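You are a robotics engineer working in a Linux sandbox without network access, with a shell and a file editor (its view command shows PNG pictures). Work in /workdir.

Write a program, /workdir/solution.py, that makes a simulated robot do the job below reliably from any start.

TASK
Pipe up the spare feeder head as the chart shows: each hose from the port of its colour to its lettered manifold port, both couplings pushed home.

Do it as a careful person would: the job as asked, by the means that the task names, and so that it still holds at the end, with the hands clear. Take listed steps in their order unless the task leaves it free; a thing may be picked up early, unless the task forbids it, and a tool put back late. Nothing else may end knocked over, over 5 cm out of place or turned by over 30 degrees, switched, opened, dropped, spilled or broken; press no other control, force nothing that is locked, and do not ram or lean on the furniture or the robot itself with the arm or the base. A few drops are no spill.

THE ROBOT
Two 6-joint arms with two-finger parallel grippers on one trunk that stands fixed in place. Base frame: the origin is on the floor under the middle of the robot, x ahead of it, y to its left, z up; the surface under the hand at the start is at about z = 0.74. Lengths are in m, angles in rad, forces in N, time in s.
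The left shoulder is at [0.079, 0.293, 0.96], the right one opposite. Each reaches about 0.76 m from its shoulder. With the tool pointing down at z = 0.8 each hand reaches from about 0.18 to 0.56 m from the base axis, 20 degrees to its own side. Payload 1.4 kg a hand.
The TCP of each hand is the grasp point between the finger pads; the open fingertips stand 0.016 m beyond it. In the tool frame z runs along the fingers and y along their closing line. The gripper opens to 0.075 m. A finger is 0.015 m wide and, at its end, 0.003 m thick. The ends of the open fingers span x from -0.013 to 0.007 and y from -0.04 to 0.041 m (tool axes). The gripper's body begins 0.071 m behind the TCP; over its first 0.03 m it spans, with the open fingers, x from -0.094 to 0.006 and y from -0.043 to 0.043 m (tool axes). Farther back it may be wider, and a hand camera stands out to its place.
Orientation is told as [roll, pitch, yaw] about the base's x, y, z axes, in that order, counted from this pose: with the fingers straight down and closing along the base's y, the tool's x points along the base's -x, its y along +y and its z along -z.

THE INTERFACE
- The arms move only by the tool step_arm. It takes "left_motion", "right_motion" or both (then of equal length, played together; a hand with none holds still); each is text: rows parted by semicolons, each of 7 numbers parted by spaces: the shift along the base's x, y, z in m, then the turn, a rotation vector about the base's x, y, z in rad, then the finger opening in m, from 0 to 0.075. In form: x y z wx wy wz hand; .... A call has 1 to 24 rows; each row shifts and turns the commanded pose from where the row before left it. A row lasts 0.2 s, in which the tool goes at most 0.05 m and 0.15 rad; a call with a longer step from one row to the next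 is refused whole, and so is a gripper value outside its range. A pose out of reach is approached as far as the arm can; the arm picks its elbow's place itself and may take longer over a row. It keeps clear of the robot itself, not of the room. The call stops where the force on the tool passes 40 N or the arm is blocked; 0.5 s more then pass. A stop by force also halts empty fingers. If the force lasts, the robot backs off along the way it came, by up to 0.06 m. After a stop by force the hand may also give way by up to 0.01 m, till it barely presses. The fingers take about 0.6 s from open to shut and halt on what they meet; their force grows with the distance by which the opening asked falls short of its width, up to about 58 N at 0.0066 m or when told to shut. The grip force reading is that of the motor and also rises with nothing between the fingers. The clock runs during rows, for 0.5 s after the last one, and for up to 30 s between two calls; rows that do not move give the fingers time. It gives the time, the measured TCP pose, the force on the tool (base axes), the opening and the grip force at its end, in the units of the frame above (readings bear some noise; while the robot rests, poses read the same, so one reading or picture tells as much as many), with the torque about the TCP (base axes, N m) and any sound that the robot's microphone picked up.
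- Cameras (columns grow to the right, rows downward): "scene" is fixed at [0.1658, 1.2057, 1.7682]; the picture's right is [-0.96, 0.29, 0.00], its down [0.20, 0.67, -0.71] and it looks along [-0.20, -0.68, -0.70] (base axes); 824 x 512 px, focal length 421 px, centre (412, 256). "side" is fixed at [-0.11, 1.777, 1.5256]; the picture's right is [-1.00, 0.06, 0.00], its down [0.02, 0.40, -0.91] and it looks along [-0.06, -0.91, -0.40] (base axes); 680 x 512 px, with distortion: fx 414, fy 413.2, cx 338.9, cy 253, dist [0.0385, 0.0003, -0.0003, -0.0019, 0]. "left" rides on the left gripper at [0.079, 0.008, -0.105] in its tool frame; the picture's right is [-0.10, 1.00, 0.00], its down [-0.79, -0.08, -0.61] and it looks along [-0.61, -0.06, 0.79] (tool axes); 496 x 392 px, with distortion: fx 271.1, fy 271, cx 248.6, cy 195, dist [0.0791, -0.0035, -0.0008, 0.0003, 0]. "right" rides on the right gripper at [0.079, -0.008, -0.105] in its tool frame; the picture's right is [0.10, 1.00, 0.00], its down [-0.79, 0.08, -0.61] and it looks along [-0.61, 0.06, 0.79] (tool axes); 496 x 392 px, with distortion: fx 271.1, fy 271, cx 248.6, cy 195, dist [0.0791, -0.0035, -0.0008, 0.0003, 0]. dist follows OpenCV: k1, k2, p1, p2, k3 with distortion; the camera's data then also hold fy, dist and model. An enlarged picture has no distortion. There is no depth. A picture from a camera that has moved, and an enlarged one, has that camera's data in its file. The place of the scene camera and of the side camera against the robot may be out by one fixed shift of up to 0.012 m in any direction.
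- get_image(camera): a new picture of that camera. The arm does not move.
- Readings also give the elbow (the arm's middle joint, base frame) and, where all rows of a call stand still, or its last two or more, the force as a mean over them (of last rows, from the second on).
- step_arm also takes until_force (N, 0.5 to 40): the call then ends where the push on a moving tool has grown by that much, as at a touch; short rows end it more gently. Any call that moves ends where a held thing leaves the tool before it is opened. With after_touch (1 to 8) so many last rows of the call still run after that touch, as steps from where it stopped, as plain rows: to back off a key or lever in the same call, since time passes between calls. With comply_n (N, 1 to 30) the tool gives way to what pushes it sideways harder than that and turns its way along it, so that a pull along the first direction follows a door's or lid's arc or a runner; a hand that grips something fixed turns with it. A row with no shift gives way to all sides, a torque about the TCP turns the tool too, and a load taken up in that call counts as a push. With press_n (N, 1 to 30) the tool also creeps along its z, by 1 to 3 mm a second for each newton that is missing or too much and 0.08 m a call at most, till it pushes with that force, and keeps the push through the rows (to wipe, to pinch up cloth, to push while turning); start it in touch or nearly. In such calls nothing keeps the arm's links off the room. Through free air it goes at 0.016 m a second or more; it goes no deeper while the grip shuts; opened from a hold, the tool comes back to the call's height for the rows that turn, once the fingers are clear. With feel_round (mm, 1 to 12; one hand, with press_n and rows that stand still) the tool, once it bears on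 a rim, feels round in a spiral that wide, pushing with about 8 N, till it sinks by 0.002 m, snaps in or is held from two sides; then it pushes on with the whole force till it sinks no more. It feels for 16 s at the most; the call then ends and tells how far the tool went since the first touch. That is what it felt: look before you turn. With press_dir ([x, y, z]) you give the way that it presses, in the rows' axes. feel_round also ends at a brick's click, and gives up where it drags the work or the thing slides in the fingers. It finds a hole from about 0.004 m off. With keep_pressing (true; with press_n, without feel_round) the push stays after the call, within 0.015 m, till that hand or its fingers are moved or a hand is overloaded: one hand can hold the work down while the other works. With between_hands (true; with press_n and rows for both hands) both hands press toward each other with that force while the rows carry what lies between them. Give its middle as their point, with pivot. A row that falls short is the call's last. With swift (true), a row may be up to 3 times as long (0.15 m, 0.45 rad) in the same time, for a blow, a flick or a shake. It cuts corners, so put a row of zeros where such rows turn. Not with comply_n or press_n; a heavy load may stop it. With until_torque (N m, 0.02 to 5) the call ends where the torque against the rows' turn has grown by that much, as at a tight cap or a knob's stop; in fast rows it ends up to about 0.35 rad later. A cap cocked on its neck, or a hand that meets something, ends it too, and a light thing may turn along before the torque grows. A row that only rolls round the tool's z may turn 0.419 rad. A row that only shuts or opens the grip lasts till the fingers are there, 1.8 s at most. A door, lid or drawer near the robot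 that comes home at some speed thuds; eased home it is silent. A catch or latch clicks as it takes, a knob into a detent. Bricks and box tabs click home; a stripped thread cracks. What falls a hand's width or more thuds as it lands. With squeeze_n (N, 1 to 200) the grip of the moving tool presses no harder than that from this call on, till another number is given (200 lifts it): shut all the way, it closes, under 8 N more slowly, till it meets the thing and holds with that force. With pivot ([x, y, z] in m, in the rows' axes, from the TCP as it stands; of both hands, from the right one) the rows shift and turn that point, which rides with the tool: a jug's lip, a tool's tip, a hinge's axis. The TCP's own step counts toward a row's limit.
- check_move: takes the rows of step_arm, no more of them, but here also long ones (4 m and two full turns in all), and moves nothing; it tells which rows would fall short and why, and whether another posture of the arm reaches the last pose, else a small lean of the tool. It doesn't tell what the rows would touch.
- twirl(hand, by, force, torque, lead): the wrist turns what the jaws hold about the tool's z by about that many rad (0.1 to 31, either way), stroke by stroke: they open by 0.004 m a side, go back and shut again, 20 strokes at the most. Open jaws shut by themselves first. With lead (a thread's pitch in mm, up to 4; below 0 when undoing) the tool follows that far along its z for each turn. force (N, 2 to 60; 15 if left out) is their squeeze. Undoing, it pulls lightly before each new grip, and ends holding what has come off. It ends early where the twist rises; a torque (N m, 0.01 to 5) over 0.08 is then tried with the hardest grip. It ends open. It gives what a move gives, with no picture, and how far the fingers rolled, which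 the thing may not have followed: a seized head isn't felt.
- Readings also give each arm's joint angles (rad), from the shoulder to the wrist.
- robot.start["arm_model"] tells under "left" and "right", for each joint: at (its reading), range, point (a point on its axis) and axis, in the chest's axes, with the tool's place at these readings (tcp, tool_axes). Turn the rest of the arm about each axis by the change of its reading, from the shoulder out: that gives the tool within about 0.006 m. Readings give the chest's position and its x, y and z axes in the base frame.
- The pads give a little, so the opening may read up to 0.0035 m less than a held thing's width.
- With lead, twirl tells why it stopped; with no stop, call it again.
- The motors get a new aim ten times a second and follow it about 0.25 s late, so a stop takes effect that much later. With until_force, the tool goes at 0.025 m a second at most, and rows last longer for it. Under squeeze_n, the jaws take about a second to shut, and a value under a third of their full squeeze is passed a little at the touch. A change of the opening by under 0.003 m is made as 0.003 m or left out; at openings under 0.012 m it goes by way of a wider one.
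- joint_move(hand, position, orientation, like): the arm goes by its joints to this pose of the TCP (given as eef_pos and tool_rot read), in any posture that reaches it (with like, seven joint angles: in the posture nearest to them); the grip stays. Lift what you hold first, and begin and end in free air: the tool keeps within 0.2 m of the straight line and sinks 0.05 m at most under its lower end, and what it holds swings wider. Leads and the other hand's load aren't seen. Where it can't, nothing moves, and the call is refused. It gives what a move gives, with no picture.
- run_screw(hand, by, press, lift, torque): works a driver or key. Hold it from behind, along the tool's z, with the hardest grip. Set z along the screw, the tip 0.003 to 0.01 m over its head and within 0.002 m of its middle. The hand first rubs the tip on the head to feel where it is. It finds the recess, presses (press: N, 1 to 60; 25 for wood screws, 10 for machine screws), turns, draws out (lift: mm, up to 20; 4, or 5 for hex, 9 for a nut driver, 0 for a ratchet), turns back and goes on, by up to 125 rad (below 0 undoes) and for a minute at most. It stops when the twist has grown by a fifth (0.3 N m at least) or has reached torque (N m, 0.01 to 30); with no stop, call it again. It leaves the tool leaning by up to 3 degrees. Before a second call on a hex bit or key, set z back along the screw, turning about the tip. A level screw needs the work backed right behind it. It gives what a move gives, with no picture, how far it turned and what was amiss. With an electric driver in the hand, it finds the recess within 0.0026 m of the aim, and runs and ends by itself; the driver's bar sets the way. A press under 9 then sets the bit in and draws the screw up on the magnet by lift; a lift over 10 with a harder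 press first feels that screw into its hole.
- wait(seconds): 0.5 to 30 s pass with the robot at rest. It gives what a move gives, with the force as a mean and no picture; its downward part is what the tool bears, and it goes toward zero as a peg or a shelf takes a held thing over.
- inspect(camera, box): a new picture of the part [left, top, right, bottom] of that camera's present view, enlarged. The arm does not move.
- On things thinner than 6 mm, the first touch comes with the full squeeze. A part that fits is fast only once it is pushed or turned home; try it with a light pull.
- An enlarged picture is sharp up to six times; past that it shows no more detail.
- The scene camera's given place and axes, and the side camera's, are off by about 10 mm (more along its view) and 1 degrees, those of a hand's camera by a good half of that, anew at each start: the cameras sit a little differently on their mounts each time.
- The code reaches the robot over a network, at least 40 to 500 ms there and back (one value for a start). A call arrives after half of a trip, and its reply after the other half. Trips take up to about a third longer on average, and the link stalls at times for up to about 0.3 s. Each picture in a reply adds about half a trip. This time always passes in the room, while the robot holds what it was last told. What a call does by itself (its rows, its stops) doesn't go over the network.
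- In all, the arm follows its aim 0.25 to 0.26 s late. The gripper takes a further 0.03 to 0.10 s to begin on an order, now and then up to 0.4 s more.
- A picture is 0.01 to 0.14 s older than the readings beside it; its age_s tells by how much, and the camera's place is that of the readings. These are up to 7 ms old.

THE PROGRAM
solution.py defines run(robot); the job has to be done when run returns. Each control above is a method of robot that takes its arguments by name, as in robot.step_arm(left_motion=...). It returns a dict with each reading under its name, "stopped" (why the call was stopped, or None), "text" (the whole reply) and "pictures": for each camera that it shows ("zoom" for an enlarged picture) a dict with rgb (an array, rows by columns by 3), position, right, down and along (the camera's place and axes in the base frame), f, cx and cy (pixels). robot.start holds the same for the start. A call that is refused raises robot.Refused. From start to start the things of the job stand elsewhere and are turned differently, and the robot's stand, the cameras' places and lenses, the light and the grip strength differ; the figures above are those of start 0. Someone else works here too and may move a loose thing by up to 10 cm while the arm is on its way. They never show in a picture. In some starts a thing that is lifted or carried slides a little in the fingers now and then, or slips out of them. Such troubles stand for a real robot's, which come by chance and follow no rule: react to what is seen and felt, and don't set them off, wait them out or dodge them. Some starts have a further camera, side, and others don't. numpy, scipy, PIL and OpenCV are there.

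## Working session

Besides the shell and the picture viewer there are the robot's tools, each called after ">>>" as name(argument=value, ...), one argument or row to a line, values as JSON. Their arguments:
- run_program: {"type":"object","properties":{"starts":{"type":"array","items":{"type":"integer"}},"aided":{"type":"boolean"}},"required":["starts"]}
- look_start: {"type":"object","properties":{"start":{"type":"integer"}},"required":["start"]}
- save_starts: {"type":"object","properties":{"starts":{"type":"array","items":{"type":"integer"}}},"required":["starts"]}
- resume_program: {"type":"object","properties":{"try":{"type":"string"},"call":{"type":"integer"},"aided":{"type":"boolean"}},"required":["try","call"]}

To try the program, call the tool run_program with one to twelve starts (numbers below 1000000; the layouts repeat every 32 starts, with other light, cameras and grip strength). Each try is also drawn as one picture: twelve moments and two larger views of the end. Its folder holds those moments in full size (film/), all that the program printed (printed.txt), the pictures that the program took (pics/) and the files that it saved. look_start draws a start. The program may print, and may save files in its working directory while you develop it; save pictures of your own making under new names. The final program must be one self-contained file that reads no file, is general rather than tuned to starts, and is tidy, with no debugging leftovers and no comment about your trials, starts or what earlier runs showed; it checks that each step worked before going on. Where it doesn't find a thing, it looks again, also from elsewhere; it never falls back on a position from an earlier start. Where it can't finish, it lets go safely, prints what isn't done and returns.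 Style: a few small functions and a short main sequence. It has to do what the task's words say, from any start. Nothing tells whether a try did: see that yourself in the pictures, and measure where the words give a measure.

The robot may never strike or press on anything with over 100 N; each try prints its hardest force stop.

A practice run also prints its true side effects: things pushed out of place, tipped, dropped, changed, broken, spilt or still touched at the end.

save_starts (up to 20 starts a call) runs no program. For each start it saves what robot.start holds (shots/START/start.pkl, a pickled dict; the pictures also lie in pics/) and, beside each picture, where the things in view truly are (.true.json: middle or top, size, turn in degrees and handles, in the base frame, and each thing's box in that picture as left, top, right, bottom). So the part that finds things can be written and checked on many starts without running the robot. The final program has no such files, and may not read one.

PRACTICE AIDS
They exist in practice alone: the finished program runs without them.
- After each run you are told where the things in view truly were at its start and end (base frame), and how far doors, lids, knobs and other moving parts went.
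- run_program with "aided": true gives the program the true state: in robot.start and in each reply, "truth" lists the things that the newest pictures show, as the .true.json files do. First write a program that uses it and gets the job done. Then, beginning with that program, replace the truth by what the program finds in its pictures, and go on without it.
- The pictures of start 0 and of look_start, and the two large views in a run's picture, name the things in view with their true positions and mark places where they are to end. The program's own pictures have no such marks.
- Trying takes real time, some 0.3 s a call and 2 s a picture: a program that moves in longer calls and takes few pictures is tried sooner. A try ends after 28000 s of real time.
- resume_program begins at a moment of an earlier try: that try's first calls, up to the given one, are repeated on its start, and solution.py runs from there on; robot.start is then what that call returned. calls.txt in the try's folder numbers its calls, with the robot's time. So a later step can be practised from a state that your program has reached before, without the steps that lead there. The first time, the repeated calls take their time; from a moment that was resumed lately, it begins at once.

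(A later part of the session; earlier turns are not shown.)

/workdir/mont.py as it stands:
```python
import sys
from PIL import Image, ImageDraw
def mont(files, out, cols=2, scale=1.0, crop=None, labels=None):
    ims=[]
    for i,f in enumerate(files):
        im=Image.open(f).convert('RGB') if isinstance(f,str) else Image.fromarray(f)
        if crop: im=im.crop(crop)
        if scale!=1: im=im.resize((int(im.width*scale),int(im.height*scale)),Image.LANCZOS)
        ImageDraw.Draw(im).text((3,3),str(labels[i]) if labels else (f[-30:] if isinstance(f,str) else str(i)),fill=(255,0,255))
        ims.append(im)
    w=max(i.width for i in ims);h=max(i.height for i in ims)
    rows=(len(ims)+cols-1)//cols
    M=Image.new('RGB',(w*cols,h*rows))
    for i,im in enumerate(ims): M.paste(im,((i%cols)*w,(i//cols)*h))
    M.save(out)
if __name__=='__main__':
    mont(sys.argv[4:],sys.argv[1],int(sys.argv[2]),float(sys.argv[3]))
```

```bash
cd /workdir && cat src/p5_grasp.py src/p6_job.py src/dev.py
```

```text
# ---------------------------------------------------------------- choosing where and how to take hold

# A place to take hold of: its pose, with x toward the coupling's tip; how far behind the shoulder it is; and, in its
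# own frame, the U that the hose springs into when left to itself, with x toward its open end.
Site = namedtuple("Site", "pose behind loop")
Grasp = namedtuple("Grasp", "cost arm site tool plugs")
GRIP_BEHIND, PLUG_TILT, NEAR_END = 0.0245, 30, 0.08
LEG, BEND_RADIUS = 0.204, 0.03


def site_at(pose, behind, side, open_end=0.0):
    """A site from which the hose curls to this side (1 is left); open_end is the U's heading from there."""
    loop = frame(LEFT * side * BEND_RADIUS, about(UP, open_end)) @ frame(AHEAD * (min(behind, LEG) - 0.114))
    return Site(pose, behind, loop)


def sites_of(end, bulk):
    """Sites on an end's coupling and along its hose; bulk holds the points where the hose's colour shows."""
    behind = seen_from(end.coupling, bulk)
    side = np.sign(behind[(abs(behind[:, 0] + 0.12) < 0.15) & (abs(behind[:, 1]) < 0.2), 1].sum())
    sites = [site_at(end.coupling @ frame(-AHEAD * GRIP_BEHIND), GRIP_BEHIND, side)]
    for i in range(3, min(len(end.hose) - 2, 43), 3):
        yaw, behind = heading(end.hose[i - 2] - end.hose[i + 2]), BODY + FERRULE + 0.006 * i
        sites.append(site_at(frame(end.hose[i], about(UP, yaw)), behind, side, (heading(end.coupling[:, 0]) - yaw) * (behind > LEG)))
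    return sites


def radius_and_opening(site):
    return (HALF_WIDTH, 0.034) if site.behind < BODY else (HOSE_RADIUS, 0.024)


def tool_on(radius, yaw=0, tilt=PLUG_TILT, lean=0):
    """The tool's pose in a site's frame, with the lowest corner of the shut fingertips on the bench."""
    depth = (radius - (radius + 0.003) * abs(np.sin(np.radians(lean)))) / np.cos(np.radians(lean))
    return (frame(axes=about(AHEAD, lean)) @ frame(-np.multiply.outer(depth, UP), hand_axes(yaw, tilt))
            @ frame([-0.0065, 0, -0.015]))


HOLD = frame(-AHEAD * GRIP_BEHIND) @ tool_on(HALF_WIDTH)


def hand_points(width):
    """Points on the fingers, the gripper's body and the camera, in tool axes."""
    tips, roots = np.split(finger_corners(width), 2, axis=1)
    return np.vstack([np.linspace(tips, roots, 8).reshape(-1, 3),
                      combinations(np.linspace(-0.094, 0.006, 5), np.linspace(-0.06, 0.06, 6), [-0.06, -0.1]),
                      CAMERA + combinations(*[[-0.025, 0, 0.025]] * 3)])


def clearance(bench, tools, width):
    """How far the hand stays from the head and from tall things, at each of these poses."""
    points = place(tools, hand_points(width))
    local = place(np.linalg.inv(bench.head), points)
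    gaps = [np.maximum(low - local, local - high).max(axis=-1) for low, high in bench.boxes]
    gaps.append(np.where(bench.at(bench.tall, points) > 0.5, points[..., 2] - BENCH - 0.085, 1))
    gaps.append(np.where(hand_points(width)[:, 2] < -0.05, points[..., 2] - BENCH - 0.012, 1))
    return np.min(gaps, axis=(0, -1))


def clutter_beside(bench, site):
    """How much lies where the fingers come down on both sides of a site; a hose across it counts about 1."""
    radius, width = radius_and_opening(site)
    sides = np.outer([-1, 1], np.linspace(radius + 0.005, width / 2 + 0.004, 4)).ravel()
    beside = combinations(np.arange(-0.008, 5 * radius, 0.003), sides, [0])
    return min(bench.at(bench.clutter, place(site.pose, beside)).sum() / 20, 1.5)


def best_grasp(bench, arms, sites, anchored, failed):
    """The best way to take hold at one of these sites; best of all is one with which the left arm can plug."""
    yaw, tilt, lean = combinations([0, 180], [0, 15, PLUG_TILT, 38], [-24, -12, 0, 12, 24]).T
    grasps = []
    for site in sites:
        radius, width = radius_and_opening(site)
        tools = site.pose @ tool_on(radius, yaw, tilt, lean)
        room = clearance(bench, tools, width)
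        costs = (1.2 * clutter_beside(bench, site) + (lean / 24) ** 2 * 0.003 / radius + 0.002 * abs(tilt - 20)
                 + 0.3 * (yaw > 0) * (site.behind < LEG) + np.clip(1 - room / 0.012, 0, 1) * 0.6
                 + 0.2 * (NEAR_END < site.behind < LEG + 0.02)
                 + 0.8 * sum(np.linalg.norm(site.pose[:3, 3] - spot) < 0.025 for spot in failed))
        fit_to_plug = (site.behind < BODY and (anchored or site.loop[1, 3] > 0)) & (yaw == 0) & (tilt == PLUG_TILT) & (abs(lean) < 20)
        for arm in arms:
            plugs = fit_to_plug & (arm.side == "left")
            grasps += [Grasp(costs[i] + 1.0 * (not plugs[i]) + 1.5 * (arm.side == "right"), arm, site, tools[i], plugs[i])
                       for i in np.flatnonzero((room > 0.002) & arm.reaches(shifted(tools, UP * -0.008)))]
    return min(grasps, key=lambda grasp: grasp.cost, default=None)


def best_spot(bench, grasp, plugger):
    """Where to lay the held hose's U: clear, on the arm's side of the head, and handy for the plugging arm."""
    arm, loop = grasp.arm, grasp.site.pose @ grasp.site.loop
    x, y, yaw = combinations(np.arange(0.36, 0.52, 0.025), np.arange(0.31, 0.52, 0.025), np.arange(-90, 91, 15)).T
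    loops = frame(np.c_[x, place(bench.head, LEFT * PORT_Y.mean())[1] + arm.sign * y, np.full_like(x, loop[2, 3])], about(UP, yaw))
    tools = loops @ np.linalg.inv(loop) @ grasp.tool
    covered = place(loops, combinations(np.arange(-0.135, 0.16, 0.005), np.arange(-0.06, 0.061, 0.005), [0]))
    handle = loops @ (frame([0.114, -BEND_RADIUS, 0]) if arm is plugger else frame(-AHEAD * 0.12))
    costs = (bench.at(bench.clutter + 0.3 * ~bench.known + bench.tall, covered).mean(axis=1) * 6 + 0.5 * y + 0.003 * abs(yaw)
             + 3 * np.maximum(np.linalg.norm((handle[:, :3, 3] - plugger.points[0])[:, :2], axis=1) - 0.48, 0)
             + 0.5 * (clearance(bench, handle @ HOLD, 0.034) < 0.015) * (arm is plugger)
             + 2 * (covered[..., 0].min(axis=1) < 0.24) + 3 * ~arm.reaches(tools) + 3 * (clearance(bench, tools, 0.034) < 0.01))
    dbg('spot', [v[costs.argmin()].round(2) for v in (x, y, yaw, costs)])
    return loops[costs.argmin()], tools[costs.argmin()]


def landing(head, pairs, plugged, first, second, passed_over):
    """How wide to spread a hose from its first port (0 to 1), and where its other coupling then comes to lie."""
    spreads, side = np.linspace(0, 1, 5), np.sign(PORT_Y[second] - PORT_Y[first])
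    ys = PORT_Y[first] + side * (0.10 + 0.08 * spreads)
    legs = [0.9 * PORT_Y[one] + 0.1 * PORT_Y[other] for pair in pairs for one, other in (pair, pair[::-1]) if one in plugged]
    room = np.minimum(abs(np.subtract.outer(ys - side * 0.01, [1.0, *legs])).min(axis=1), 0.05)
    best = np.argsort(0.01 * abs(spreads - 0.6) - room)[passed_over % 3]
    return spreads[best], head @ frame([-0.06 - 0.05 * spreads[best], ys[best], HALF_WIDTH - PORT_HEIGHT],
                                      about(UP, side * (12 + 24 * spreads[best])))


def aloft(arm, point, height, axes):
    """A pose at this height over a point, with these axes or with the fingers raised as far as that takes."""
    outward = hand_axes(heading(point - arm.points[0]), 0)
    poses = frame([*point[:2], BENCH + height], np.vstack([axes @ about(-LEFT, np.arange(0, 50, 15)),
                                                           outward @ about(-LEFT, np.arange(45, 91, 15))]))
    return poses[np.r_[arm.reaches(poses[:-1]), True].argmax()]


def hanging_length(site):
    return max(0.45 - 0.8 * site.behind, 0.26)

# ---------------------------------------------------------------- pushing a coupling home

STIFFNESS = np.array([300, 300, 300, 14, 14, 14])
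FLEX = 0.00027


def give(arm, force, point):
    """The shift and turn of the aim that makes the soft joints press with this force at this point."""
    pose, pivots, axes = arm.chain(arm.joints)
    torques = (np.cross(point - pivots, force) * axes).sum(axis=1)
    return change(pose, arm.chain(arm.joints + torques / STIFFNESS)[0])


def push_home(arm, port, hold):
    """Push the held coupling, whose tip is at the port or in it, until it snaps in; then ease off."""
    def tip():
        return place(arm.pose @ np.linalg.inv(hold), AHEAD * STEM)

    def go(*aims):
        nonlocal aim
        rows = [row for old, new in zip((aim, *aims), aims) for row in rows_for(new - old, 0.012)]
        aim = aims[-1] if arm.play(rows) else change(start, arm.read)

    inward, start, aim = np.r_[port[:3, 0], 0, 0, 0], arm.read, np.zeros(6)
    first = depth = seen_from(port, tip())[0]
    force, lead, trim, snapped = 0, 0.0, np.zeros(6), False
    for _ in range(22):
        lead = max(lead, depth + 0.002 - first)
        trim[2] += 0.00025 * np.clip(arm.force[2], -4, 4)
        steady, peak = (lead * inward + trim + give(arm, push * inward[:3], tip()) for push in (min(force, 15), force))
        go(*([peak, peak + 0.001 * inward, peak + 0.002 * inward, steady] if force > 15 else [steady]))
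        before, depth = depth, seen_from(port, tip())[0] - FLEX * min(force, 15)
        snapped = "snap" in str(arm.reply.get("heard"))
        dbg('push', force, 'tip', (seen_from(port, tip()) * 1000).round(1), 'depth %.1f' % (depth * 1000), arm.force, arm.reply['stopped'], snapped, tru())
        if snapped or force > 30 or (force > 8 and depth < 0.001) or (force > 11 and depth < 0.003):
            break
        force += (depth - before < 0.0015) * (3 if force < 15 else 4)
    go((depth - first) * inward)
    dbg('eased', arm.force, tru())
    return snapped


def grip(arm, squeeze):
    """Shut the fingers; the width of what they hold."""
    arm.set_grip(0.0, squeeze_n=squeeze)
    return arm.width


def holds(arm):
    return arm.grip == 0 and arm.width > 0.002


def let_go(arm):
    arm.set_grip(max(arm.width + 0.016, 0.024))
    arm.move(shifted(arm.pose, UP * 0.07), pace=0.025)


def pick(grasp):
    """Feel down to the bench and take hold; False if the fingers find nothing or something else."""
    arm, coupling = grasp.arm, grasp.site.behind < BODY
    arm.travel(shifted(grasp.tool, UP * 0.1), shifted(grasp.tool, UP * 0.03))
    arm.move(shifted(grasp.tool, UP * 0.01), pace=0.01)
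    arm.play([np.r_[UP * -0.002, 0, 0, 0]] * 10, until_force=5)
    dbg('down', (change(grasp.tool, arm.pose) * [1000, 1000, 1000, 57, 57, 57]).round(1), arm.force, bool(arm.reply['stopped']))
    if (0.013 < grip(arm, 200) < 0.019) if coupling else (0.002 < grip(arm, 25) < 0.009):
        return True
    dbg('bad width', arm.width)
    let_go(arm)
    return False


def lift_clear(grasp, over, axes):
    """Lift the held hose straight up till all of it hangs free, and carry it over this point."""
    arm, start, height = grasp.arm, grasp.arm.pose, hanging_length(grasp.site) + 0.11
    top = aloft(arm, start[:3, 3], height, start[:3, :3])
    steps = [aloft(arm, start[:3, 3], part * height, start[:3, :3]) for part in (0.3, 0.5, 0.75)]
    return arm.move(shifted(start, UP * 0.04), *arm.route(*steps, top, aloft(arm, over, height, axes)), pace=0.03)


# ---------------------------------------------------------------- the job

class Job:
    """Each hose is lifted clear by the right end of its U and laid out to the left as that end goes to its port."""
    # Places to look at, in the head's frame.
    SURVEY = [(0.14, -0.37), (-0.06, -0.37), (-0.11, -0.16), (-0.11, 0.08), (0.16, 0), (0.14, 0.34), (-0.04, 0.36)]

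    def __init__(self, arms):
        self.arms, self.plugger = arms, arms[0]
        self.pairs, self.expected, self.failed, self.restarts = {}, {}, [], 0

    def prepare(self):
        """Calibrate on the head, read the chart and the ports' colours, and look over the bench."""
        calibration = Calibration(self.arms)
        for arm in self.arms:
            calibration.sight_fingertips(self.use(arm))
            if arm is self.plugger:
                calibration.find_head(arm)
            calibration.sight_ports(arm)
        self.head, self.bench = calibration.head, Bench(calibration.head)
        self.places = place(self.head, [(x, y, -PORT_HEIGHT) for x, y in self.SURVEY])
        for point in self.places:
            self.overlook(point)
        lettered, coloured = read_chart(self.use(self.plugger), self.head), calibration.coloured_ports()
        order = sorted(lettered, key=lambda c: (coloured[c] < lettered[c], -abs(coloured[c] - lettered[c]), lettered[c]))
        self.pairs = {colour: sorted((coloured[colour], lettered[colour]), reverse=True) for colour in order}

    def use(self, arm):
        """Get the other arm out of this one's way."""
        self.arms[arm is self.arms[0]].park()
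        return arm

    def port(self, index):
        return self.head @ frame(LEFT * PORT_Y[index])

    def over(self, x, y, height, tilt, yaw=0):
        """A pose over a place given in the head's frame."""
        return self.head @ frame([x, y, height - PORT_HEIGHT], hand_axes(yaw, tilt))

    def overlook(self, point):
        arm = self.use(self.arms[int(seen_from(self.head, point)[1] < -0.27 and np.linalg.norm((point - self.plugger.points[0])[:2]) > 0.57)])
        yaw = 0.6 * heading(point - arm.points[0])
        poses = np.array([view_of(point, distance, yaw, tilt) for tilt in (0, 8, 16, 24, 32) for distance in (0.36, 0.32, 0.28)])
        arm.grip = min(arm.grip, 0.024)
        arm.travel(poses[arm.reaches(poses).argmax()])
        self.bench.see(arm.look())

    def grasp_in_view(self, colour, anchored):
        bulk = self.bench.POINTS[self.bench.layer(colour) > 0.5]
        sites = [site for end in self.bench.ends(colour) for site in sites_of(end, bulk)]
        if anchored:
            return best_grasp(self.bench, [self.plugger], [site for site in sites if site.behind < NEAR_END], True, self.failed)
        grasp = best_grasp(self.bench, self.arms, sites, False, self.failed)
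        if grasp is None or grasp.cost > 2:
            sites += [site for end in self.bench.stretches(colour) for site in sites_of(end, bulk)[1:]]
            grasp = best_grasp(self.bench, self.arms, sites, False, self.failed)
        return grasp

    def find(self, colour, anchored):
        """The best grasp on what is loose of this hose: looks where it should be, then elsewhere."""
        point = self.expected.pop(colour) if colour in self.expected else self.bench.where(colour)
        others = sorted(self.places, key=lambda other: np.linalg.norm(other - point))
        for point in [point, *others[:2 if anchored else None]]:
            self.overlook(point)
            grasp = self.grasp_in_view(colour, anchored)
            dbg('find', colour, self.bench.shot.arm.side, point, desc(grasp), tru(colour))
            if grasp:
                return grasp
        return None

    def take(self, colour, grasp, anchored):
        """Look at the site from just over it, choose the grasp anew from there, and take hold."""
        arm, site = self.use(grasp.arm), grasp.site
        arm.grip = radius_and_opening(site)[1]
        arm.travel(frame(site.pose[:3, 3], grasp.tool[:3, :3]) @ frame([0, 0, -0.12]))
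        self.bench.see(arm.look())
        if site.behind < BODY:
            poses = [end.coupling @ frame(-AHEAD * GRIP_BEHIND) for end in self.bench.ends(colour)]
            poses = [pose for pose in poses if np.linalg.norm(change(pose, site.pose) * [1, 1, 1, 0, 0, 0.03]) < 0.03]
        else:
            poses = self.bench.hose_near(colour, site.pose)
        grasp = best_grasp(self.bench, [arm], [site._replace(pose=pose) for pose in poses], anchored, [])
        dbg('close', desc(grasp))
        if grasp is None or not pick(grasp):
            self.failed.append(site.pose[:3, 3])
            return None
        dbg('picked', arm.width, tru(colour))
        self.bench.forget(colour)
        return grasp

    def transfer(self, colour, grasp):
        """Lift the held hose clear and lay it down in its U shape beside the head."""
        arm, held = grasp.arm, np.linalg.inv(grasp.site.loop)[:3, 3]
        loop, tool = best_spot(self.bench, grasp, self.plugger)
        far_end = place(loop, [0.11, -2 * held[1], 0])
        laid = (lift_clear(grasp, far_end, tool[:3, :3]) and
                arm.move(*arm.route(aloft(arm, far_end, hanging_length(grasp.site) + 0.03, tool[:3, :3]), shifted(tool, UP * 0.02)),
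                         shifted(tool, UP * 0.005), pace=0.025))
        self.set_down(colour, arm, loop[:3, 3] if laid else None)

    def set_down(self, colour, arm, point=None):
        """Let go; after a move that was stopped, first lower what is still held."""
        if point is None:
            point = arm.pose[:3, 3] * [1, 1, 0] + UP * BENCH
            if holds(arm):
                arm.move(*arm.route(frame(point + UP * 0.11, arm.pose[:3, :3])), pace=0.02)
        dbg('set down', arm.width, str(arm.reply['stopped'])[:100], tru(colour))
        let_go(arm)
        self.expected[colour], self.failed = point, []

    def sight(self, port, hold):
        """From before the port: its pose and the tool's in the coupling's frame, or None for a hold that won't do."""
        arm = self.plugger
        shot = arm.zoom(place(port, -AHEAD * 0.045), 60)
        coupling, fit = fit_edges(shot, shot.tool @ np.linalg.inv(hold), HELD_EDGES, [3, 0.7, 2, 1, 6, 1])
        seen, ring_fit = fit_edges(shot, port, PORT_EDGES, [0, 2, 2, 0, 0, 0])
        hold = np.linalg.inv(coupling) @ shot.tool
        off = change(HOLD, hold)
        dbg('sight', 'fit %.2f ring %.2f' % (fit, ring_fit), 'hold', (off * [1000, 1000, 1000, 57, 57, 57]).round(1), 'port', (change(port, seen)[:3] * 1000).round(1))
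        good = fit > 0.52 and abs(off[0]) < 0.009 and off[2] < 0.007 and -0.3 < off[4] < 0.16
        return (seen if ring_fit > 0.6 else port, hold) if good else None

    def before(self, index, gap):
        return self.port(index) @ frame(-AHEAD * gap) @ HOLD

    def insert(self, index):
        """Line the held coupling up with the port in front of it, push it home and let go."""
        arm, port, hold = self.plugger, self.port(index), HOLD

        def before(gap, rise=0.0):
            return port @ frame([-gap, 0, rise]) @ hold
        for rise in (0.001, 0.0025, -0.0005, 0.001, 0.004, -0.002):
            seen = arm.move(before(0.046), pace=0.008) and arm.width > 0.012 and self.sight(self.port(index), hold)
            if not seen:
                return False
            port, hold = seen
            arm.move(before(STEM + 0.008, rise), pace=0.008)
            arm.move(before(STEM + 0.003, rise), pace=0.003)
            dbg('at', index, (seen_from(port, place(arm.pose @ np.linalg.inv(hold), AHEAD * STEM)) * 1000).round(1), tip_truth(self, index))
            if push_home(arm, port, hold):
                let_go(arm)
                self.bench.plugged.add(index)
                return True
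            arm.move(before(0.06), pace=0.008)
        return False

    def landing(self, first, second):
        return landing(self.head, self.pairs.values(), self.bench.plugged - {first}, first, second, self.restarts)

    def first_end(self, colour):
        """Plug the right end of a loose hose into its right port, or lay the hose where that can be done."""
        grasp = self.find(colour, False)
        if grasp is None:
            raise Failure("the %s hose can't be found or reached" % colour)
        grasp = self.take(colour, grasp, False)
        if grasp is None:
            return
        arm, (first, second) = grasp.arm, self.pairs[colour]
        if grasp.plugs:
            (spread, spot), y = self.landing(first, second), PORT_Y[first]
            top = self.over(0, y + 0.14 + 0.1 * spread, 0.44, 66, 25 * spread)
            stops = [top, self.over(-0.05 - 0.06 * spread, y + 0.08 + 0.12 * spread, 0.28, 50, 25 * spread),
                     self.over(-0.1 - 0.025 * spread, y + 0.02 * spread, 0.07, PLUG_TILT)]
            dbg('spread', spread, spot[:2, 3])
            if (lift_clear(grasp, top[:3, 3], top[:3, :3])
                    and arm.move(*arm.route(*stops), self.before(first, 0.06), pace=0.025) and self.insert(first)):
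                self.expected[colour], self.failed = place(spot, -AHEAD * 0.03), []
                return
        if holds(arm):
            self.transfer(colour, grasp)
        else:
            self.set_down(colour, arm)

    def second_end(self, colour, first, second):
        """Plug in the loose end of a hose, or lay it where that can be done. False if it isn't to be had."""
        grasp, spot = self.find(colour, True), self.landing(first, second)[1]
        if grasp is None:
            return False
        self.expected[colour] = grasp.site.pose[:3, 3]
        arm, grasp = self.plugger, self.take(colour, grasp, True)
        if grasp is None:
            return True

        def carry(goal):
            rise = UP * (0.06 if seen_from(self.head, arm.pose[:3, 3])[0] < -0.03 else 0.13)
            return arm.move(shifted(arm.pose, rise), *arm.route(shifted(goal, UP * 0.03 - AHEAD * 0.015)), goal, pace=0.02)
        if grasp.plugs and carry(self.before(second, 0.06)) and self.insert(second):
            return True
        tool = spot @ frame(-AHEAD * grasp.site.behind) @ np.linalg.inv(grasp.site.pose) @ grasp.tool
        laid = holds(arm) and carry(arm.nearest(shifted(tool, UP * 0.005)))
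        self.set_down(colour, arm, spot[:3, 3] if laid else None)
        return True

    def unplug(self, index, gap=0.0):
        """Take hold of a coupling in its port and draw it out."""
        arm, tool = self.use(self.plugger), self.before(index, gap)
        arm.grip = 0.032
        arm.travel(shifted(tool, UP * 0.07), shifted(tool, UP * 0.02))
        arm.move(tool, pace=0.008)
        self.bench.plugged.discard(index)
        if grip(arm, 200) > 0.002:
            arm.move(self.before(index, 0.06), pace=0.004)
        dbg('unplugged', arm.width, arm.reply.get('heard'), arm.reply['stopped'])
        return holds(arm)

    def start_over(self, colour, first, second):
        """Draw the plugged end out again, and lay the hose down afresh."""
        self.restarts += 1
        site = site_at(frame(UP * (BENCH + HALF_WIDTH)), GRIP_BEHIND, np.sign(PORT_Y[second] - PORT_Y[first]))
        self.bench.forget(colour)
        if self.unplug(first):
            self.transfer(colour, Grasp(0, self.plugger, site, site.pose @ tool_on(HALF_WIDTH), False))
        else:
            self.set_down(colour, self.plugger)

    def connect(self, colour):
        self.failed, self.restarts, tries = [], 0, 0
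        for _ in range(16):
            first, second = sorted(self.pairs[colour], key=lambda index: index not in self.bench.plugged)
            if second in self.bench.plugged:
                return
            if first not in self.bench.plugged:
                self.first_end(colour)
                tries = 0
            elif tries < 4 and self.second_end(colour, first, second):
                tries += 1
            else:
                self.start_over(colour, first, second)

    def gap(self, colour, index):
        """How far a coupling of this colour stands out of this port; None if there is none."""
        port = self.port(index)
        shot = self.plugger.zoom(place(port, -AHEAD * 0.015), 50)
        image = 6 * share(colour, shot.rgb / bench_colour(self.bench.shot))
        coupling, fit = fit_edges(shot, port, outline(shot, port), [4, 2, 0, 0, 0, 0], image)
        gap = -seen_from(port, coupling[:3, 3])[0]
        dbg('gap', colour, index, 'fit %.2f gap %.1f' % (fit, gap * 1000), tip_truth(self, index))
        return gap if fit > 0.5 else None

    def check(self):
        """Look at every port, and push home again a coupling that stands out of it."""
        colours = {index: colour for colour, pair in self.pairs.items() for index in pair}
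        gaps = {}
        for group in np.split(np.arange(len(PORT_Y)), [3, 7]):
            self.use(self.plugger).travel(view_of(place(self.head, [-0.015, PORT_Y[group].mean(), 0]), 0.22, 0, 0))
            gaps.update({index: self.gap(colours[index], index) for index in group})
        self.bench.plugged = {index for index, gap in gaps.items() if gap is not None}
        return len(self.bench.plugged) == len(PORT_Y)


def run(robot):
    arms = [Arm(robot, "left"), Arm(robot, "right")]
    job = Job(arms)
    _LAST['job'] = job
    job.prepare()
    for colour in job.pairs:
        try:
            job.connect(colour)
        except Failure as failure:
            print("Not done:", failure)
    print(len(job.bench.plugged), job.check())
    for arm in arms:
        arm.park()


# ================= DEV ONLY
import pickle as _pk, time as _tm, traceback as _tb, os as _os
np.set_printoptions(precision=4, suppress=True, linewidth=200)
_LOG = []
_LAST = {}
def dbg(*a):
    with open('dbg.txt', 'a') as f: print('[%d]' % len(_LOG), *a, file=f)
def _unpack(y):
    x = dict(y); x['pictures'] = {c: {**p, 'rgb': cv2.imdecode(np.frombuffer(p['png'], np.uint8), 1)} for c, p in y.get('pictures', {}).items()}
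    return x
def _pack(x):
    y = dict(x); y['pictures'] = {c: {**{a: b for a, b in p.items() if a != 'rgb'}, 'png': cv2.imencode('.png', np.ascontiguousarray(p['rgb']))[1].tobytes()} for c, p in x.get('pictures', {}).items()}
    return y
class _Rec:
    def __init__(s, r):
        s._r = r; s.start = r.start; s.Refused = r.Refused; s.old = []
        if r.start.get('time', 1) > 0.01:
            name, n = open('/workdir/replay.txt').read().split()
            st, L = _pk.load(open('/workdir/runs/%s/log.pkl' % name, 'rb'))
            s.start = _unpack(st); s.old = L[:int(n)]
            dbg('replay', name, n, r.start.get('time'), s.old[-1][2].get('time'))
        _LAST.update(s.start)
    def __getattr__(s, n):
        def call(**k):
            if len(_LOG) < len(s.old):
                e = s.old[len(_LOG)]
                if e[0] != n: raise RuntimeError('replay diverged at %d: %s vs %s' % (len(_LOG) + 1, e[0], n))
                if e[1] != k: dbg('replay args differ')
                _LOG.append(e); x = _unpack(e[2])
            else:
                x = getattr(s._r, n)(**k); _LOG.append((n, k, _pack(x)))
            _LAST.update(x); return x
        return call
_run = run
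def run(robot):
    r = _Rec(robot); t = _tm.time(); c = _tm.process_time()
    try: _run(r)
    except Exception: dbg(_tb.format_exc()); print(_tb.format_exc()[-600:])
    finally:
        _pk.dump((_pack(r.start), _LOG), open('log.pkl', 'wb'))
        dbg('real %.0f cpu %.0f' % (_tm.time() - t, _tm.process_time() - c))
def desc(g):
    if g is None: return None
    l = np.linalg.inv(g.site.pose) @ g.tool
    return '%s c%.2f s%.3f %s h%.0f z%s side%+.0f %s' % (g.arm.side[0].upper(), g.cost, g.site.behind, g.site.pose[:2, 3].round(3), heading(g.site.pose[:, 0]), l[:2, 2].round(1), np.sign(g.site.loop[1, 3]), 'PLUG' if g.plugs else '')
def tru(colour=None):
    T = [t for t in _LAST.get('truth') or [] if 'coupling' in t['name'] and colour and colour in t['name']]
    return ' '.join('(%.3f %.3f %.0f h%.0f t%.0f)' % (*t['centre'][:2], t['centre'][2] * 1000 - 740, (t['yaw'] + 270) % 360 - 180, t['tilt']) for t in T)
def tip_truth(job, index):
    p = job.port(index)[:3, 3]
    T = [t for t in _LAST.get('truth') or [] if 'coupling' in t['name'] and t['centre'][2] > 0.77 and abs(t['centre'][1] - p[1]) < 0.022]
    return ' '.join('(%.3f %.3f %.3f h%.0f t%.0f)' % (*t['centre'], (t['yaw'] + 270) % 360 - 180, t['tilt']) for t in T)
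```

```bash
cd /workdir; cat ev.py; cat dsl.py; cat fl.sh; cat mm.py; ls runs | tail -30; ls ds
```

```text
from dsl import *
import sys,time,collections
G=code();globals().update(G)
cands=[];G['dbg']=lambda *a:cands.append(a)
step,off=int(sys.argv[1]),int(sys.argv[2]);pat=sys.argv[3] if len(sys.argv)>3 else '*'
n=collections.Counter();I=[];Lb=[];Q=[]
for i,e in enumerate(items('see',pat)):
    if i%step!=off or e['truth'] is None: continue
    s=shot(G,e);b=Bench(e['head']);b.plugged=e['plugged'];b.see(s)
    hd=e['head'];Cy=min((.122,.172,.222,.272),key=lambda y:abs(y-hd[1,3]));true_head=frame([.478,Cy,.78]);M=hd@np.linalg.inv(true_head)
    inside=cv2.erode(np.uint8(b.seen),np.ones((37,37)))
    for c in ('red','green','blue','yellow','white'):
        T=[t for t in e['truth'] if t['name']==c+' coupling'];P=[place(M,t['centre']) for t in T]
        E=b.ends(c)
        def crop(p,lab):
            cx,cy=np.int32(b.cells(p));im=np.uint8(np.clip(b.image*110,0,255))*(0.5+0.5*b.seen[...,None])
            im=cv2.getRectSubPix(np.uint8(im),(80,80),(float(cx),float(cy)));l=cv2.getRectSubPix(np.uint8(b.layer(c)*255),(80,80),(float(cx),float(cy)))
            I.append(cv2.resize(np.hstack([im,np.dstack([l]*3)])[::-1,::-1],(240,120)));Lb.append('%s %s %s:%d'%(lab,c[0],e['run'][9:],e['n']))
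        for t,p in zip(T,P):
            if t['centre'][2]<0.753 and b.at(inside,p[None])[0]>0.5:
                d=[np.linalg.norm((middle(x.coupling)-p)[:2]) for x in E]
                if min(d,default=1)<0.025:
                    x=E[int(np.argmin(d))];a=(heading(x.coupling[:,0])-heading(M[:,0])-t['yaw'])%180-90
                    n['hit' if abs(a)<15 else 'turned']+=1
                    if abs(a)>=15: crop(p,'turn%d'%a)
                else: n['miss']+=1;crop(p,'miss')
        for x in E:
            if min([np.linalg.norm((middle(x.coupling)-p)[:2]) for p in P],default=1)>0.03: n['false']+=1;crop(middle(x.coupling),'FALSE')
print(dict(n));mont(I[:36],'v/e%d.png'%off,6,1,labels=Lb[:36])
import pickle,glob,types,numpy as np,cv2,os,subprocess
from mont import mont
np.set_printoptions(precision=3,suppress=True,linewidth=200)
def code():
    src=''.join(open(f).read() for f in sorted(glob.glob('src/p*.py')))
    G={'dbg':lambda*a:0};exec(compile(src,'src','exec'),G);return G
def items(kind,pat='*'):
    for f in sorted(glob.glob('ds/%s.pkl'%pat)):
        for e in pickle.load(open(f,'rb')):
            if e['kind']==kind: yield e
def shot(G,e):
    s=G['Shot'].__new__(G['Shot']);s.rgb=cv2.imdecode(np.frombuffer(e['png'],np.uint8),1).astype(np.float32)
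    for k in ('focal','centre','dist','pose','tool','width'): setattr(s,k,e[k])
    s.eye=s.pose[:3,3];s.arm=types.SimpleNamespace(tint=e['tint'],side=e['side']);return s
def draw(s,pose,edges,G,im=None,col=(255,0,255),k=2):
    if im is None: im=cv2.resize(np.uint8(s.rgb),None,fx=k,fy=k)
    for a,b in s.pixels(G['place'](pose,edges))*k+(k-1)/2: cv2.line(im,tuple(np.int32(a*16)),tuple(np.int32(b*16)),col,1,cv2.LINE_AA,4)
    return im
#!/bin/sh
# compact log: fl.sh RUN [lo hi]
grep -v -e cand -e " push " -e sighting -e eased -e " down \[" -e "\] at " -e "\] gap" -e chart -e "\] picked" -e "\] spread" runs/$1/dbg.txt | sed -e 's/np.float64//g' -e 's/ t\(89\|90\|91\))/)/g' -e 's/0\.\([0-9]\)/.\1/g' -e 's/z\[[^]]*\] //' -e 's/side//' -e 's/  */ /g' -e 's/ \(left\|right\) \[[^]]*\]//' -e 's/\[ /[/g' | awk -F'[][]' -v lo=${2:-0} -v hi=${3:-9999} '$2>=lo && $2<=hi' | cut -c1-170
import sys,lg
from mont import mont
def mm(spec,cols=4,scale=0.7,flip=True,out='v/a.png'):
    I=[];Lb=[]
    for run,calls in spec:
        P=dict(lg.pics(run))
        for c in calls:
            im=lg.img(P[c]);I.append(im[::-1,::-1].copy() if flip else im);Lb.append('%s:%d'%(run.split('start')[-1],c))
    mont(I,out,cols,scale,labels=Lb)
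if __name__=='__main__':
    spec=[]
    for a in sys.argv[3:]:
        r,c=a.split(':');spec.append((r,[int(x) for x in c.split(',')]))
    mm(spec,int(sys.argv[1]),float(sys.argv[2]))
015_start14
016_start14
017_start14
018_start14
019_start14
020_start14
021_start14
022_start14
023_start11
023_start13
023_start19
023_start24
023_start27
023_start6
024_start0
025_start0
025_start12
025_start13
025_start14
025_start18
025_start4
026_start0
026_start14
026_start18
027_start0
027_start14
027_start19
027_start2
027_start5
027_start8
027_start0.pkl
027_start14.pkl
027_start19.pkl
027_start2.pkl
027_start5.pkl
027_start8.pkl
a.txt
```

View /workdir/start0/pics/000_scene.png

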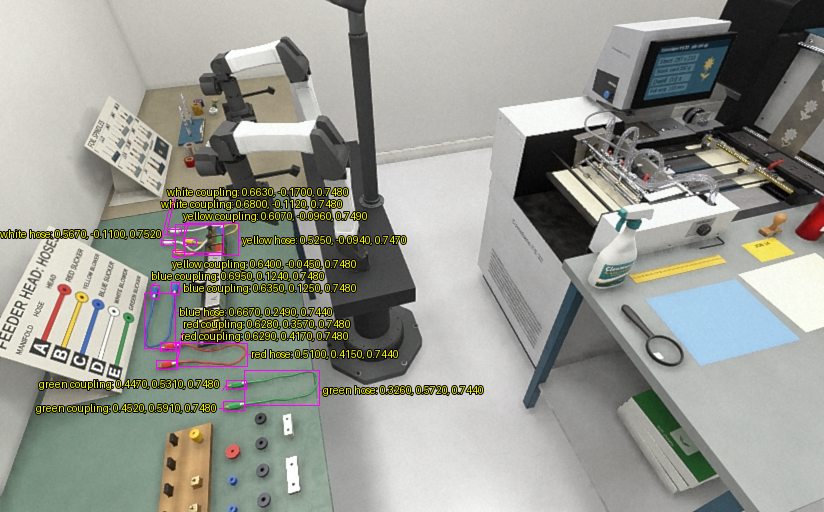

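```bash
cd /workdir && cat lay2.py; cat st.py; cat t4.py; cat rp.py; cat mkds.py; cat snap.py; ls v | head -50
```

```text
import numpy as np,cv2
from lay import truth,COL
from mont import mont
ims=[]
for s in range(32):
    T=truth(s);o=[t for t in T if 'coupling' not in t['name'] and 'hose' not in t['name']][0]
    ref={'end cone':(0.483,-0.605),'jogger pad':(0.323,0.685),'thumb nut':(0.387,0.647)}[o['name']]
    off=np.array(o['centre'][:2])-ref;C=np.array([0.478,0.172])+off
    im=np.full((150,300,3),255,np.uint8);px=lambda p:(int((0.50-p[1]+C[1])*290),int((0.28-p[0]+C[0])*290))
    cv2.rectangle(im,px(C+[0,0.205]),px(C+[0.06,-0.25]),(160,160,160),-1)
    cv2.rectangle(im,px(C+[0,0.19]),px(C+[-0.15,-0.235]),(225,225,225),1)
    for c,col in COL.items():
        e=[]
        for t in [t for t in T if t['name']==c+' coupling']:
            a=np.radians(t['yaw']+90);d=np.array([np.cos(a),np.sin(a)]);p=np.array(t['centre'][:2])
            H=[h for h in T if h['name']==c+' hose'][0]
            if d@(p-H['centre'][:2])<0: d=-d
            cv2.line(im,px(p+d*0.02),px(p-d*0.02),col,3);cv2.line(im,px(p),px(p-d*0.22),col,1);e.append(p-d*0.22)
        cv2.line(im,px(e[0]),px(e[1]),col,1)
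    cv2.putText(im,'%.2f %.2f'%tuple(C),(200,145),0,0.4,(0,0,0),1);ims.append(im)
mont(ims,'v/a.png',5,1,labels=list(range(32)))
import numpy as np,pickle,types,collections
from lay import truth
code=open('solution.py').read();G={'dbg':lambda*a:0};exec(code[:code.index('# ================= DEV ONLY')],G);globals().update(G)
tot=collections.defaultdict(list)
for s in range(32):
    rb=types.SimpleNamespace(start=pickle.load(open(f'shots/{s}/start.pkl','rb')))
    A=[Arm(rb,'left'),Arm(rb,'right')];T=truth(s)
    for c in ('yellow','white','red','blue','green'):
        C=[t for t in T if t['name']==c+' coupling']
        P=[frame([*t['centre'][:2],0.748],about(UP,t['yaw']+90))@frame([0.011,0,0]) for t in C]
        if seen_from(P[0],P[1][:3,3])[1]>0:P=P[::-1]
        L,R=P
        def plug(p): return A[0].reaches(shifted(p@frame(-AHEAD*GRIP_BEHIND)@tool_on(HALF_WIDTH,0,30,np.array([-12,0,12.])),UP*-0.008)).any()
        def hold(p,b):
            y,t,l=combinations([0,180],[0,15,30,38],[-12,0,12]).T
            return ''.join(a.side[0] for a in A if a.reaches(shifted(p@frame([-b,0,-0.005])@tool_on(HOSE_RADIUS,y,t,l),UP*-0.008)).any())
        r='P' if plug(L) else 'L'+hold(L,0.072) if hold(L,0.072) else 'R'+hold(R,0.072) if hold(R,0.072) else 'far' if hold(L,0.2) or hold(R,0.2) else 'bend'
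        tot[c].append(r)
for c,v in tot.items(): print(c,dict(collections.Counter(v)),[i for i,r in enumerate(v) if r in('far','bend')])
from dsl import *
import time
G=code();globals().update(G)
R=[];t=time.time()
for e in items('sight'):
    if abs(e['hold']-HOLD).max()>1e-9: continue
    s=shot(G,e);p=s.tool@np.linalg.inv(HOLD)
    off=lambda c:(change(HOLD,np.linalg.inv(c)@s.tool)*[1000,1000,1000,57,57,57])
    c,fit=fit_edges(s,p,HELD_EDGES,[3,0.7,2,1,6,1])
    F=[fit_edges(s,p@frame([-0.004,0,-z],about(AHEAD,r)),HELD_EDGES,[3,0.7,2,3,4,1]) for r in (0,-9,9,-18,18) for z in (-0.002,0.003)]
    F.sort(key=lambda f:-f[1]);c2,f2=F[0]
    R.append((e,c,fit,c2,f2))
    if f2<0.58 or f2-fit>0.03 or abs(off(c)-off(c2))[[0,2,4]].max()>3: print(e['run'][9:],e['n'],'%.2f'%fit,off(c).round(0),'%.2f'%f2,off(c2).round(0))
print(len(R),time.time()-t,np.percentile([r[4] for r in R],[10,25,50,75]))
I=[];Lb=[]
for e,c,fit,c2,f2 in sorted(R,key=lambda r:r[4])[:10]:
    s=shot(G,e);im=draw(s,c2,HELD_EDGES,G,None,(255,0,255),k=1);h,w=im.shape[:2]
    I.append(np.ascontiguousarray(im[:int(h*.72),w//5:-w//5][::-1,::-1]));Lb.append('%s:%d %.2f'%(e['run'][9:],e['n'],f2))
mont(I,'v/a.png',5,0.95,labels=Lb)
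"""offline replay: runs solution code against a log; keeps all Shots by call number"""
import pickle,numpy as np,cv2,glob,os,sys
from lg import full
from mont import mont
np.set_printoptions(precision=4,suppress=True,linewidth=200)
class End(BaseException): pass
def replay(d,upto=None,src=None,quiet=True):
    d=full(d);st,L=pickle.load(open(d+'/log.pkl','rb'))
    code=open(src or d+'/solution.py').read()
    code=code[:code.index('# ================= DEV ONLY')]
    G={};log=[];last={}
    def un(y):
        x=dict(y);x['pictures']={c:{**p,'rgb':cv2.imdecode(np.frombuffer(p['png'],np.uint8),1)} for c,p in y.get('pictures',{}).items()};return x
    class R:
        start=un(st)
        class Refused(Exception): pass
        def __getattr__(s,n):
            def call(**k):
                if len(log)>=(upto or len(L)): raise End()
                e=L[len(log)]
                if e[0]!=n: print('diverged',len(log)+1,e[0],n); raise End()
                log.append(e);x=un(e[2]);last.update(x);return x
            return call
    import pickle as _pk
    G.update(desc=lambda *a:"",tru=lambda *a:"",tip_truth=lambda *a:"",dbg=(lambda *a:None) if quiet else (lambda *a:print('[%d]'%len(log),*a)),_LAST=last,_LOG=log,_pk=_pk)
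    exec(compile(code,d+'/solution.py','exec'),G)
    S={};keep={}
    for cname in ('Calibration','Job'):
        if cname in G:
            def wrap(cname=cname,old=G[cname].__init__):
                def init(s,*a,**k): keep[cname]=s;old(s,*a,**k)
                return init
            G[cname].__init__=wrap()
    old=G['Shot'].__init__
    def init(s,*a,**k): old(s,*a,**k);S[len(log)]=s if not os.environ.get("LEAN") else None;s.truth=log[-1][2].get('truth');s.width=s.arm.width
    G['Shot'].__init__=init
    try: G['run'](R())
    except End: pass
    except Exception as e: print('replay exception',repr(e))
    G['Shot'].__init__=old
    return G,S,keep,L
"""dataset of bench pictures and in-hand zooms from runs"""
from rp import *
import builtins,sys
def pack(s):
    return dict(png=cv2.imencode('.png',np.uint8(s.rgb))[1].tobytes(),focal=s.focal,centre=s.centre,dist=s.dist,pose=s.pose,tool=s.tool,width=s.width,tint=s.arm.tint,side=s.arm.side,truth=s.truth)
for run in sys.argv[1:]:
    d=full(run);code=open(d+'/solution.py').read();out=[]
    code=code.replace("    def see(self, shot):\n","    def see(self, shot):\n        _keep('see',len(_LOG),shot,head=self.head,plugged=set(self.plugged))\n",1)
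    code=code.replace("        coupling, fit = fit_edges(shot, shot.tool @","        _keep('sight',len(_LOG),shot,port=port,hold=hold)\n        coupling, fit = fit_edges(shot, shot.tool @",1)
    code=code.replace("        image = 6 * share(colour, shot.rgb / bench_colour(self.bench.shot))","        _keep('gap',len(_LOG),shot,port=port,colour=colour,index=index,bench=bench_colour(self.bench.shot))\n        image = 6 * share(colour, shot.rgb / bench_colour(self.bench.shot))",1)
    builtins._keep=lambda kind,n,s,**k:out.append(dict(kind=kind,n=n,run=run,**pack(s),**k))
    f='/tmp/s_%d.py'%os.getpid();open(f,'w').write(code)
    replay(run,None,f)
    pickle.dump(out,open('ds/%s.pkl'%run,'wb'));print(run,len(out),flush=True)
"""replay a run, keep a copy of the bench after each see()"""
from rp import *
import copy as cp
def benches(run,calls,src=None):
    import rp
    out={}
    d=full(run);code=open(src or d+'/solution.py').read()
    code=code.replace("        self.sort_out()\n\n    def sort_out","        self.sort_out()\n        _keepb(self,len(_LOG))\n\n    def sort_out",1)
    open('/tmp/s_%d.py'%os.getpid(),'w').write(code)
    import builtins
    def kb(b,n):
        if n in calls:
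            c=cp.copy(b);c.image=b.image.copy();c.known=b.known.copy();c.plugged=set(b.plugged);out[n]=c
    builtins._keepb=kb
    G,S,keep,L=replay(run,max(calls)+1,'/tmp/s_%d.py'%os.getpid())
    return G,out,S,keep
a.png
b.png
e0.png
e11.pkl
e13.pkl
e19.pkl
e24.pkl
e27.pkl
e3.png
e6.pkl
```

```bash
cd /workdir && ./fl.sh 027_start5 | grep -v -e "close L" -e "\] spot" | head -120
```

```text
[51] find red L c.11 s.025 [.511 .458] h-15 +1 PLUG (.562 .500 8 h-18) (.544 .443 8 h-18)
[63] sight fit .70 ring .76 hold [1.9 .2 -.9 -0. -.4 0. ] port [0. -.8 2.1]
[81] find red L c.03 s.025 [.356 .162] h40 -1 PLUG (.378 .162 8 h39) (.467 .033 40 h0)
[90] sight fit .68 ring .78 hold [6.5 .2 -1.2 .1 -.9 .6] port [-0. .6 -.3]
[100] sight fit .70 ring .69 hold [6.5 .1 -1.1 .2 -1. .6] port [-0. .8 -.3]
[110] sight fit .70 ring .74 hold [6.5 .2 -.8 .2 -1.1 .2] port [-0. .5 -.5]
[127] find blue L c1.22 s.288 [.614 .315] h63 -1 (.666 .109 8 h-98) (.606 .117 8 h-98)
[137] set down .0052 None (.515 .468 10 h-69 t81) (.485 .451 10 h-64 t81)
[142] find blue L c1.01 s.252 [.413 .568] h-64 +1 (.508 .463 10 h-75 t82) (.485 .453 10 h-64 t81)
[152] set down .0052 None (.542 .484 8 h1) (.329 .267 11 h-89 t79)
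[157] find blue L c.02 s.025 [.334 .293] h-83 +1 PLUG (.532 .401 8 h-25) (.354 .270 8 h-83)
[169] sight fit .70 ring .84 hold [4.2 .2 -.5 .5 -1.1 0. ] port [0. -1.4 3.3]
[186] find blue L c.31 s.025 [.332 .152] h60 -1 PLUG (.351 .155 9 h57 t86) (.467 -.057 40 h-1)
[195] sight fit .63 ring .72 hold [6.8 .4 -1.9 .2 -4.7 -1.1] port [-0. 0. 0.]
[210] find green L c.02 s.025 [.415 .426] h-22 +1 PLUG (.473 .532 8 h0) (.448 .412 8 h-24)
[222] sight fit .67 ring .79 hold [3.4 .2 -.3 -0. -.6 .5] port [0. -1.1 2.5]
[238] find green L c1.74 s.072 [.351 .134] h31 -1 (.418 .151 9 h24) (.467 -.012 40 h0)
[245] set down .0052 None (.421 .133 22 h21 t88) (.467 -.012 40 h0)
[249] find green L c.46 s.025 [.401 .141] h30 -1 PLUG (.423 .137 9 h28 t87) (.467 -.012 40 h0)
[258] sight fit .53 ring .79 hold [3.6 -.2 2. 2.3 -3.4 -.6] port [0. -.6 1. ]
[275] find white L c1.25 s.270 [.379 -.22 ] h-101 +1 (.575 -.153 8 h17) (.594 -.212 9 h14 t88)
[288] set down .0052 None (.396 .578 8 h65) (.457 .532 8 h59)
[292] find white L c.02 s.025 [.429 .532] h60 +1 PLUG (.396 .578 8 h64) (.457 .532 8 h59)
[304] sight fit .62 ring .76 hold [6.9 -.1 -1. .2 -.5 -.2] port [0. -.1 .9]
[320] find white L c.02 s.025 [.343 .292] h50 -1 PLUG (.367 .294 9 h49) (.467 .128 40 h-1)
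[322] close None
[324] find white L c.82 s.025 [.342 .292] h48 -1 PLUG (.367 .294 9 h49) (.467 .128 40 h-1)
[333] sight fit .53 ring .86 hold [5.5 -.5 -1.3 2.5 .1 -.3] port [0. -.1 -.5]
[351] find yellow R c2.51 s.072 [.585 -.147] h26 -1 (.645 -.132 8 h27) (.676 -.183 8 h28)
[353] close R c2.51 s.072 [.585 -.146] h26 -1 
[361] set down .0052 None (.524 -.160 13 h-14 t87) (.528 -.180 8 h0)
[365] find yellow L c1.02 s.072 [.447 -.133] h-11 -1 (.525 -.159 8 h-14) (.528 -.180 8 h0)
[378] set down .0049 None (.524 .506 10 h-5 t85) (.519 .531 9 h28 t92)
[382] find yellow L c1.05 s.234 [.295 .491] h72 -1 (.524 .506 10 h-4 t84) (.519 .532 9 h28)
[392] set down .0052 None (.546 .576 8 h-6) (.493 .464 8 h-28)
[396] find yellow L c.04 s.025 [.462 .479] h-29 +1 PLUG (.543 .575 8 h-8) (.494 .464 8 h-28)
[408] sight fit .66 ring .73 hold [5.4 -.1 -.9 -.1 -.9 .1] port [-0. .6 .1]
[425] find yellow L c.02 s.025 [.346 .386] h53 -1 PLUG (.373 .387 9 h50) (.467 .218 40 h-1)
[434] sight fit .64 ring .84 hold [8.4 -0. -1.1 2.8 -.6 -.5] port [-0. .4 -.8]
[462] real 1483 cpu 58
```

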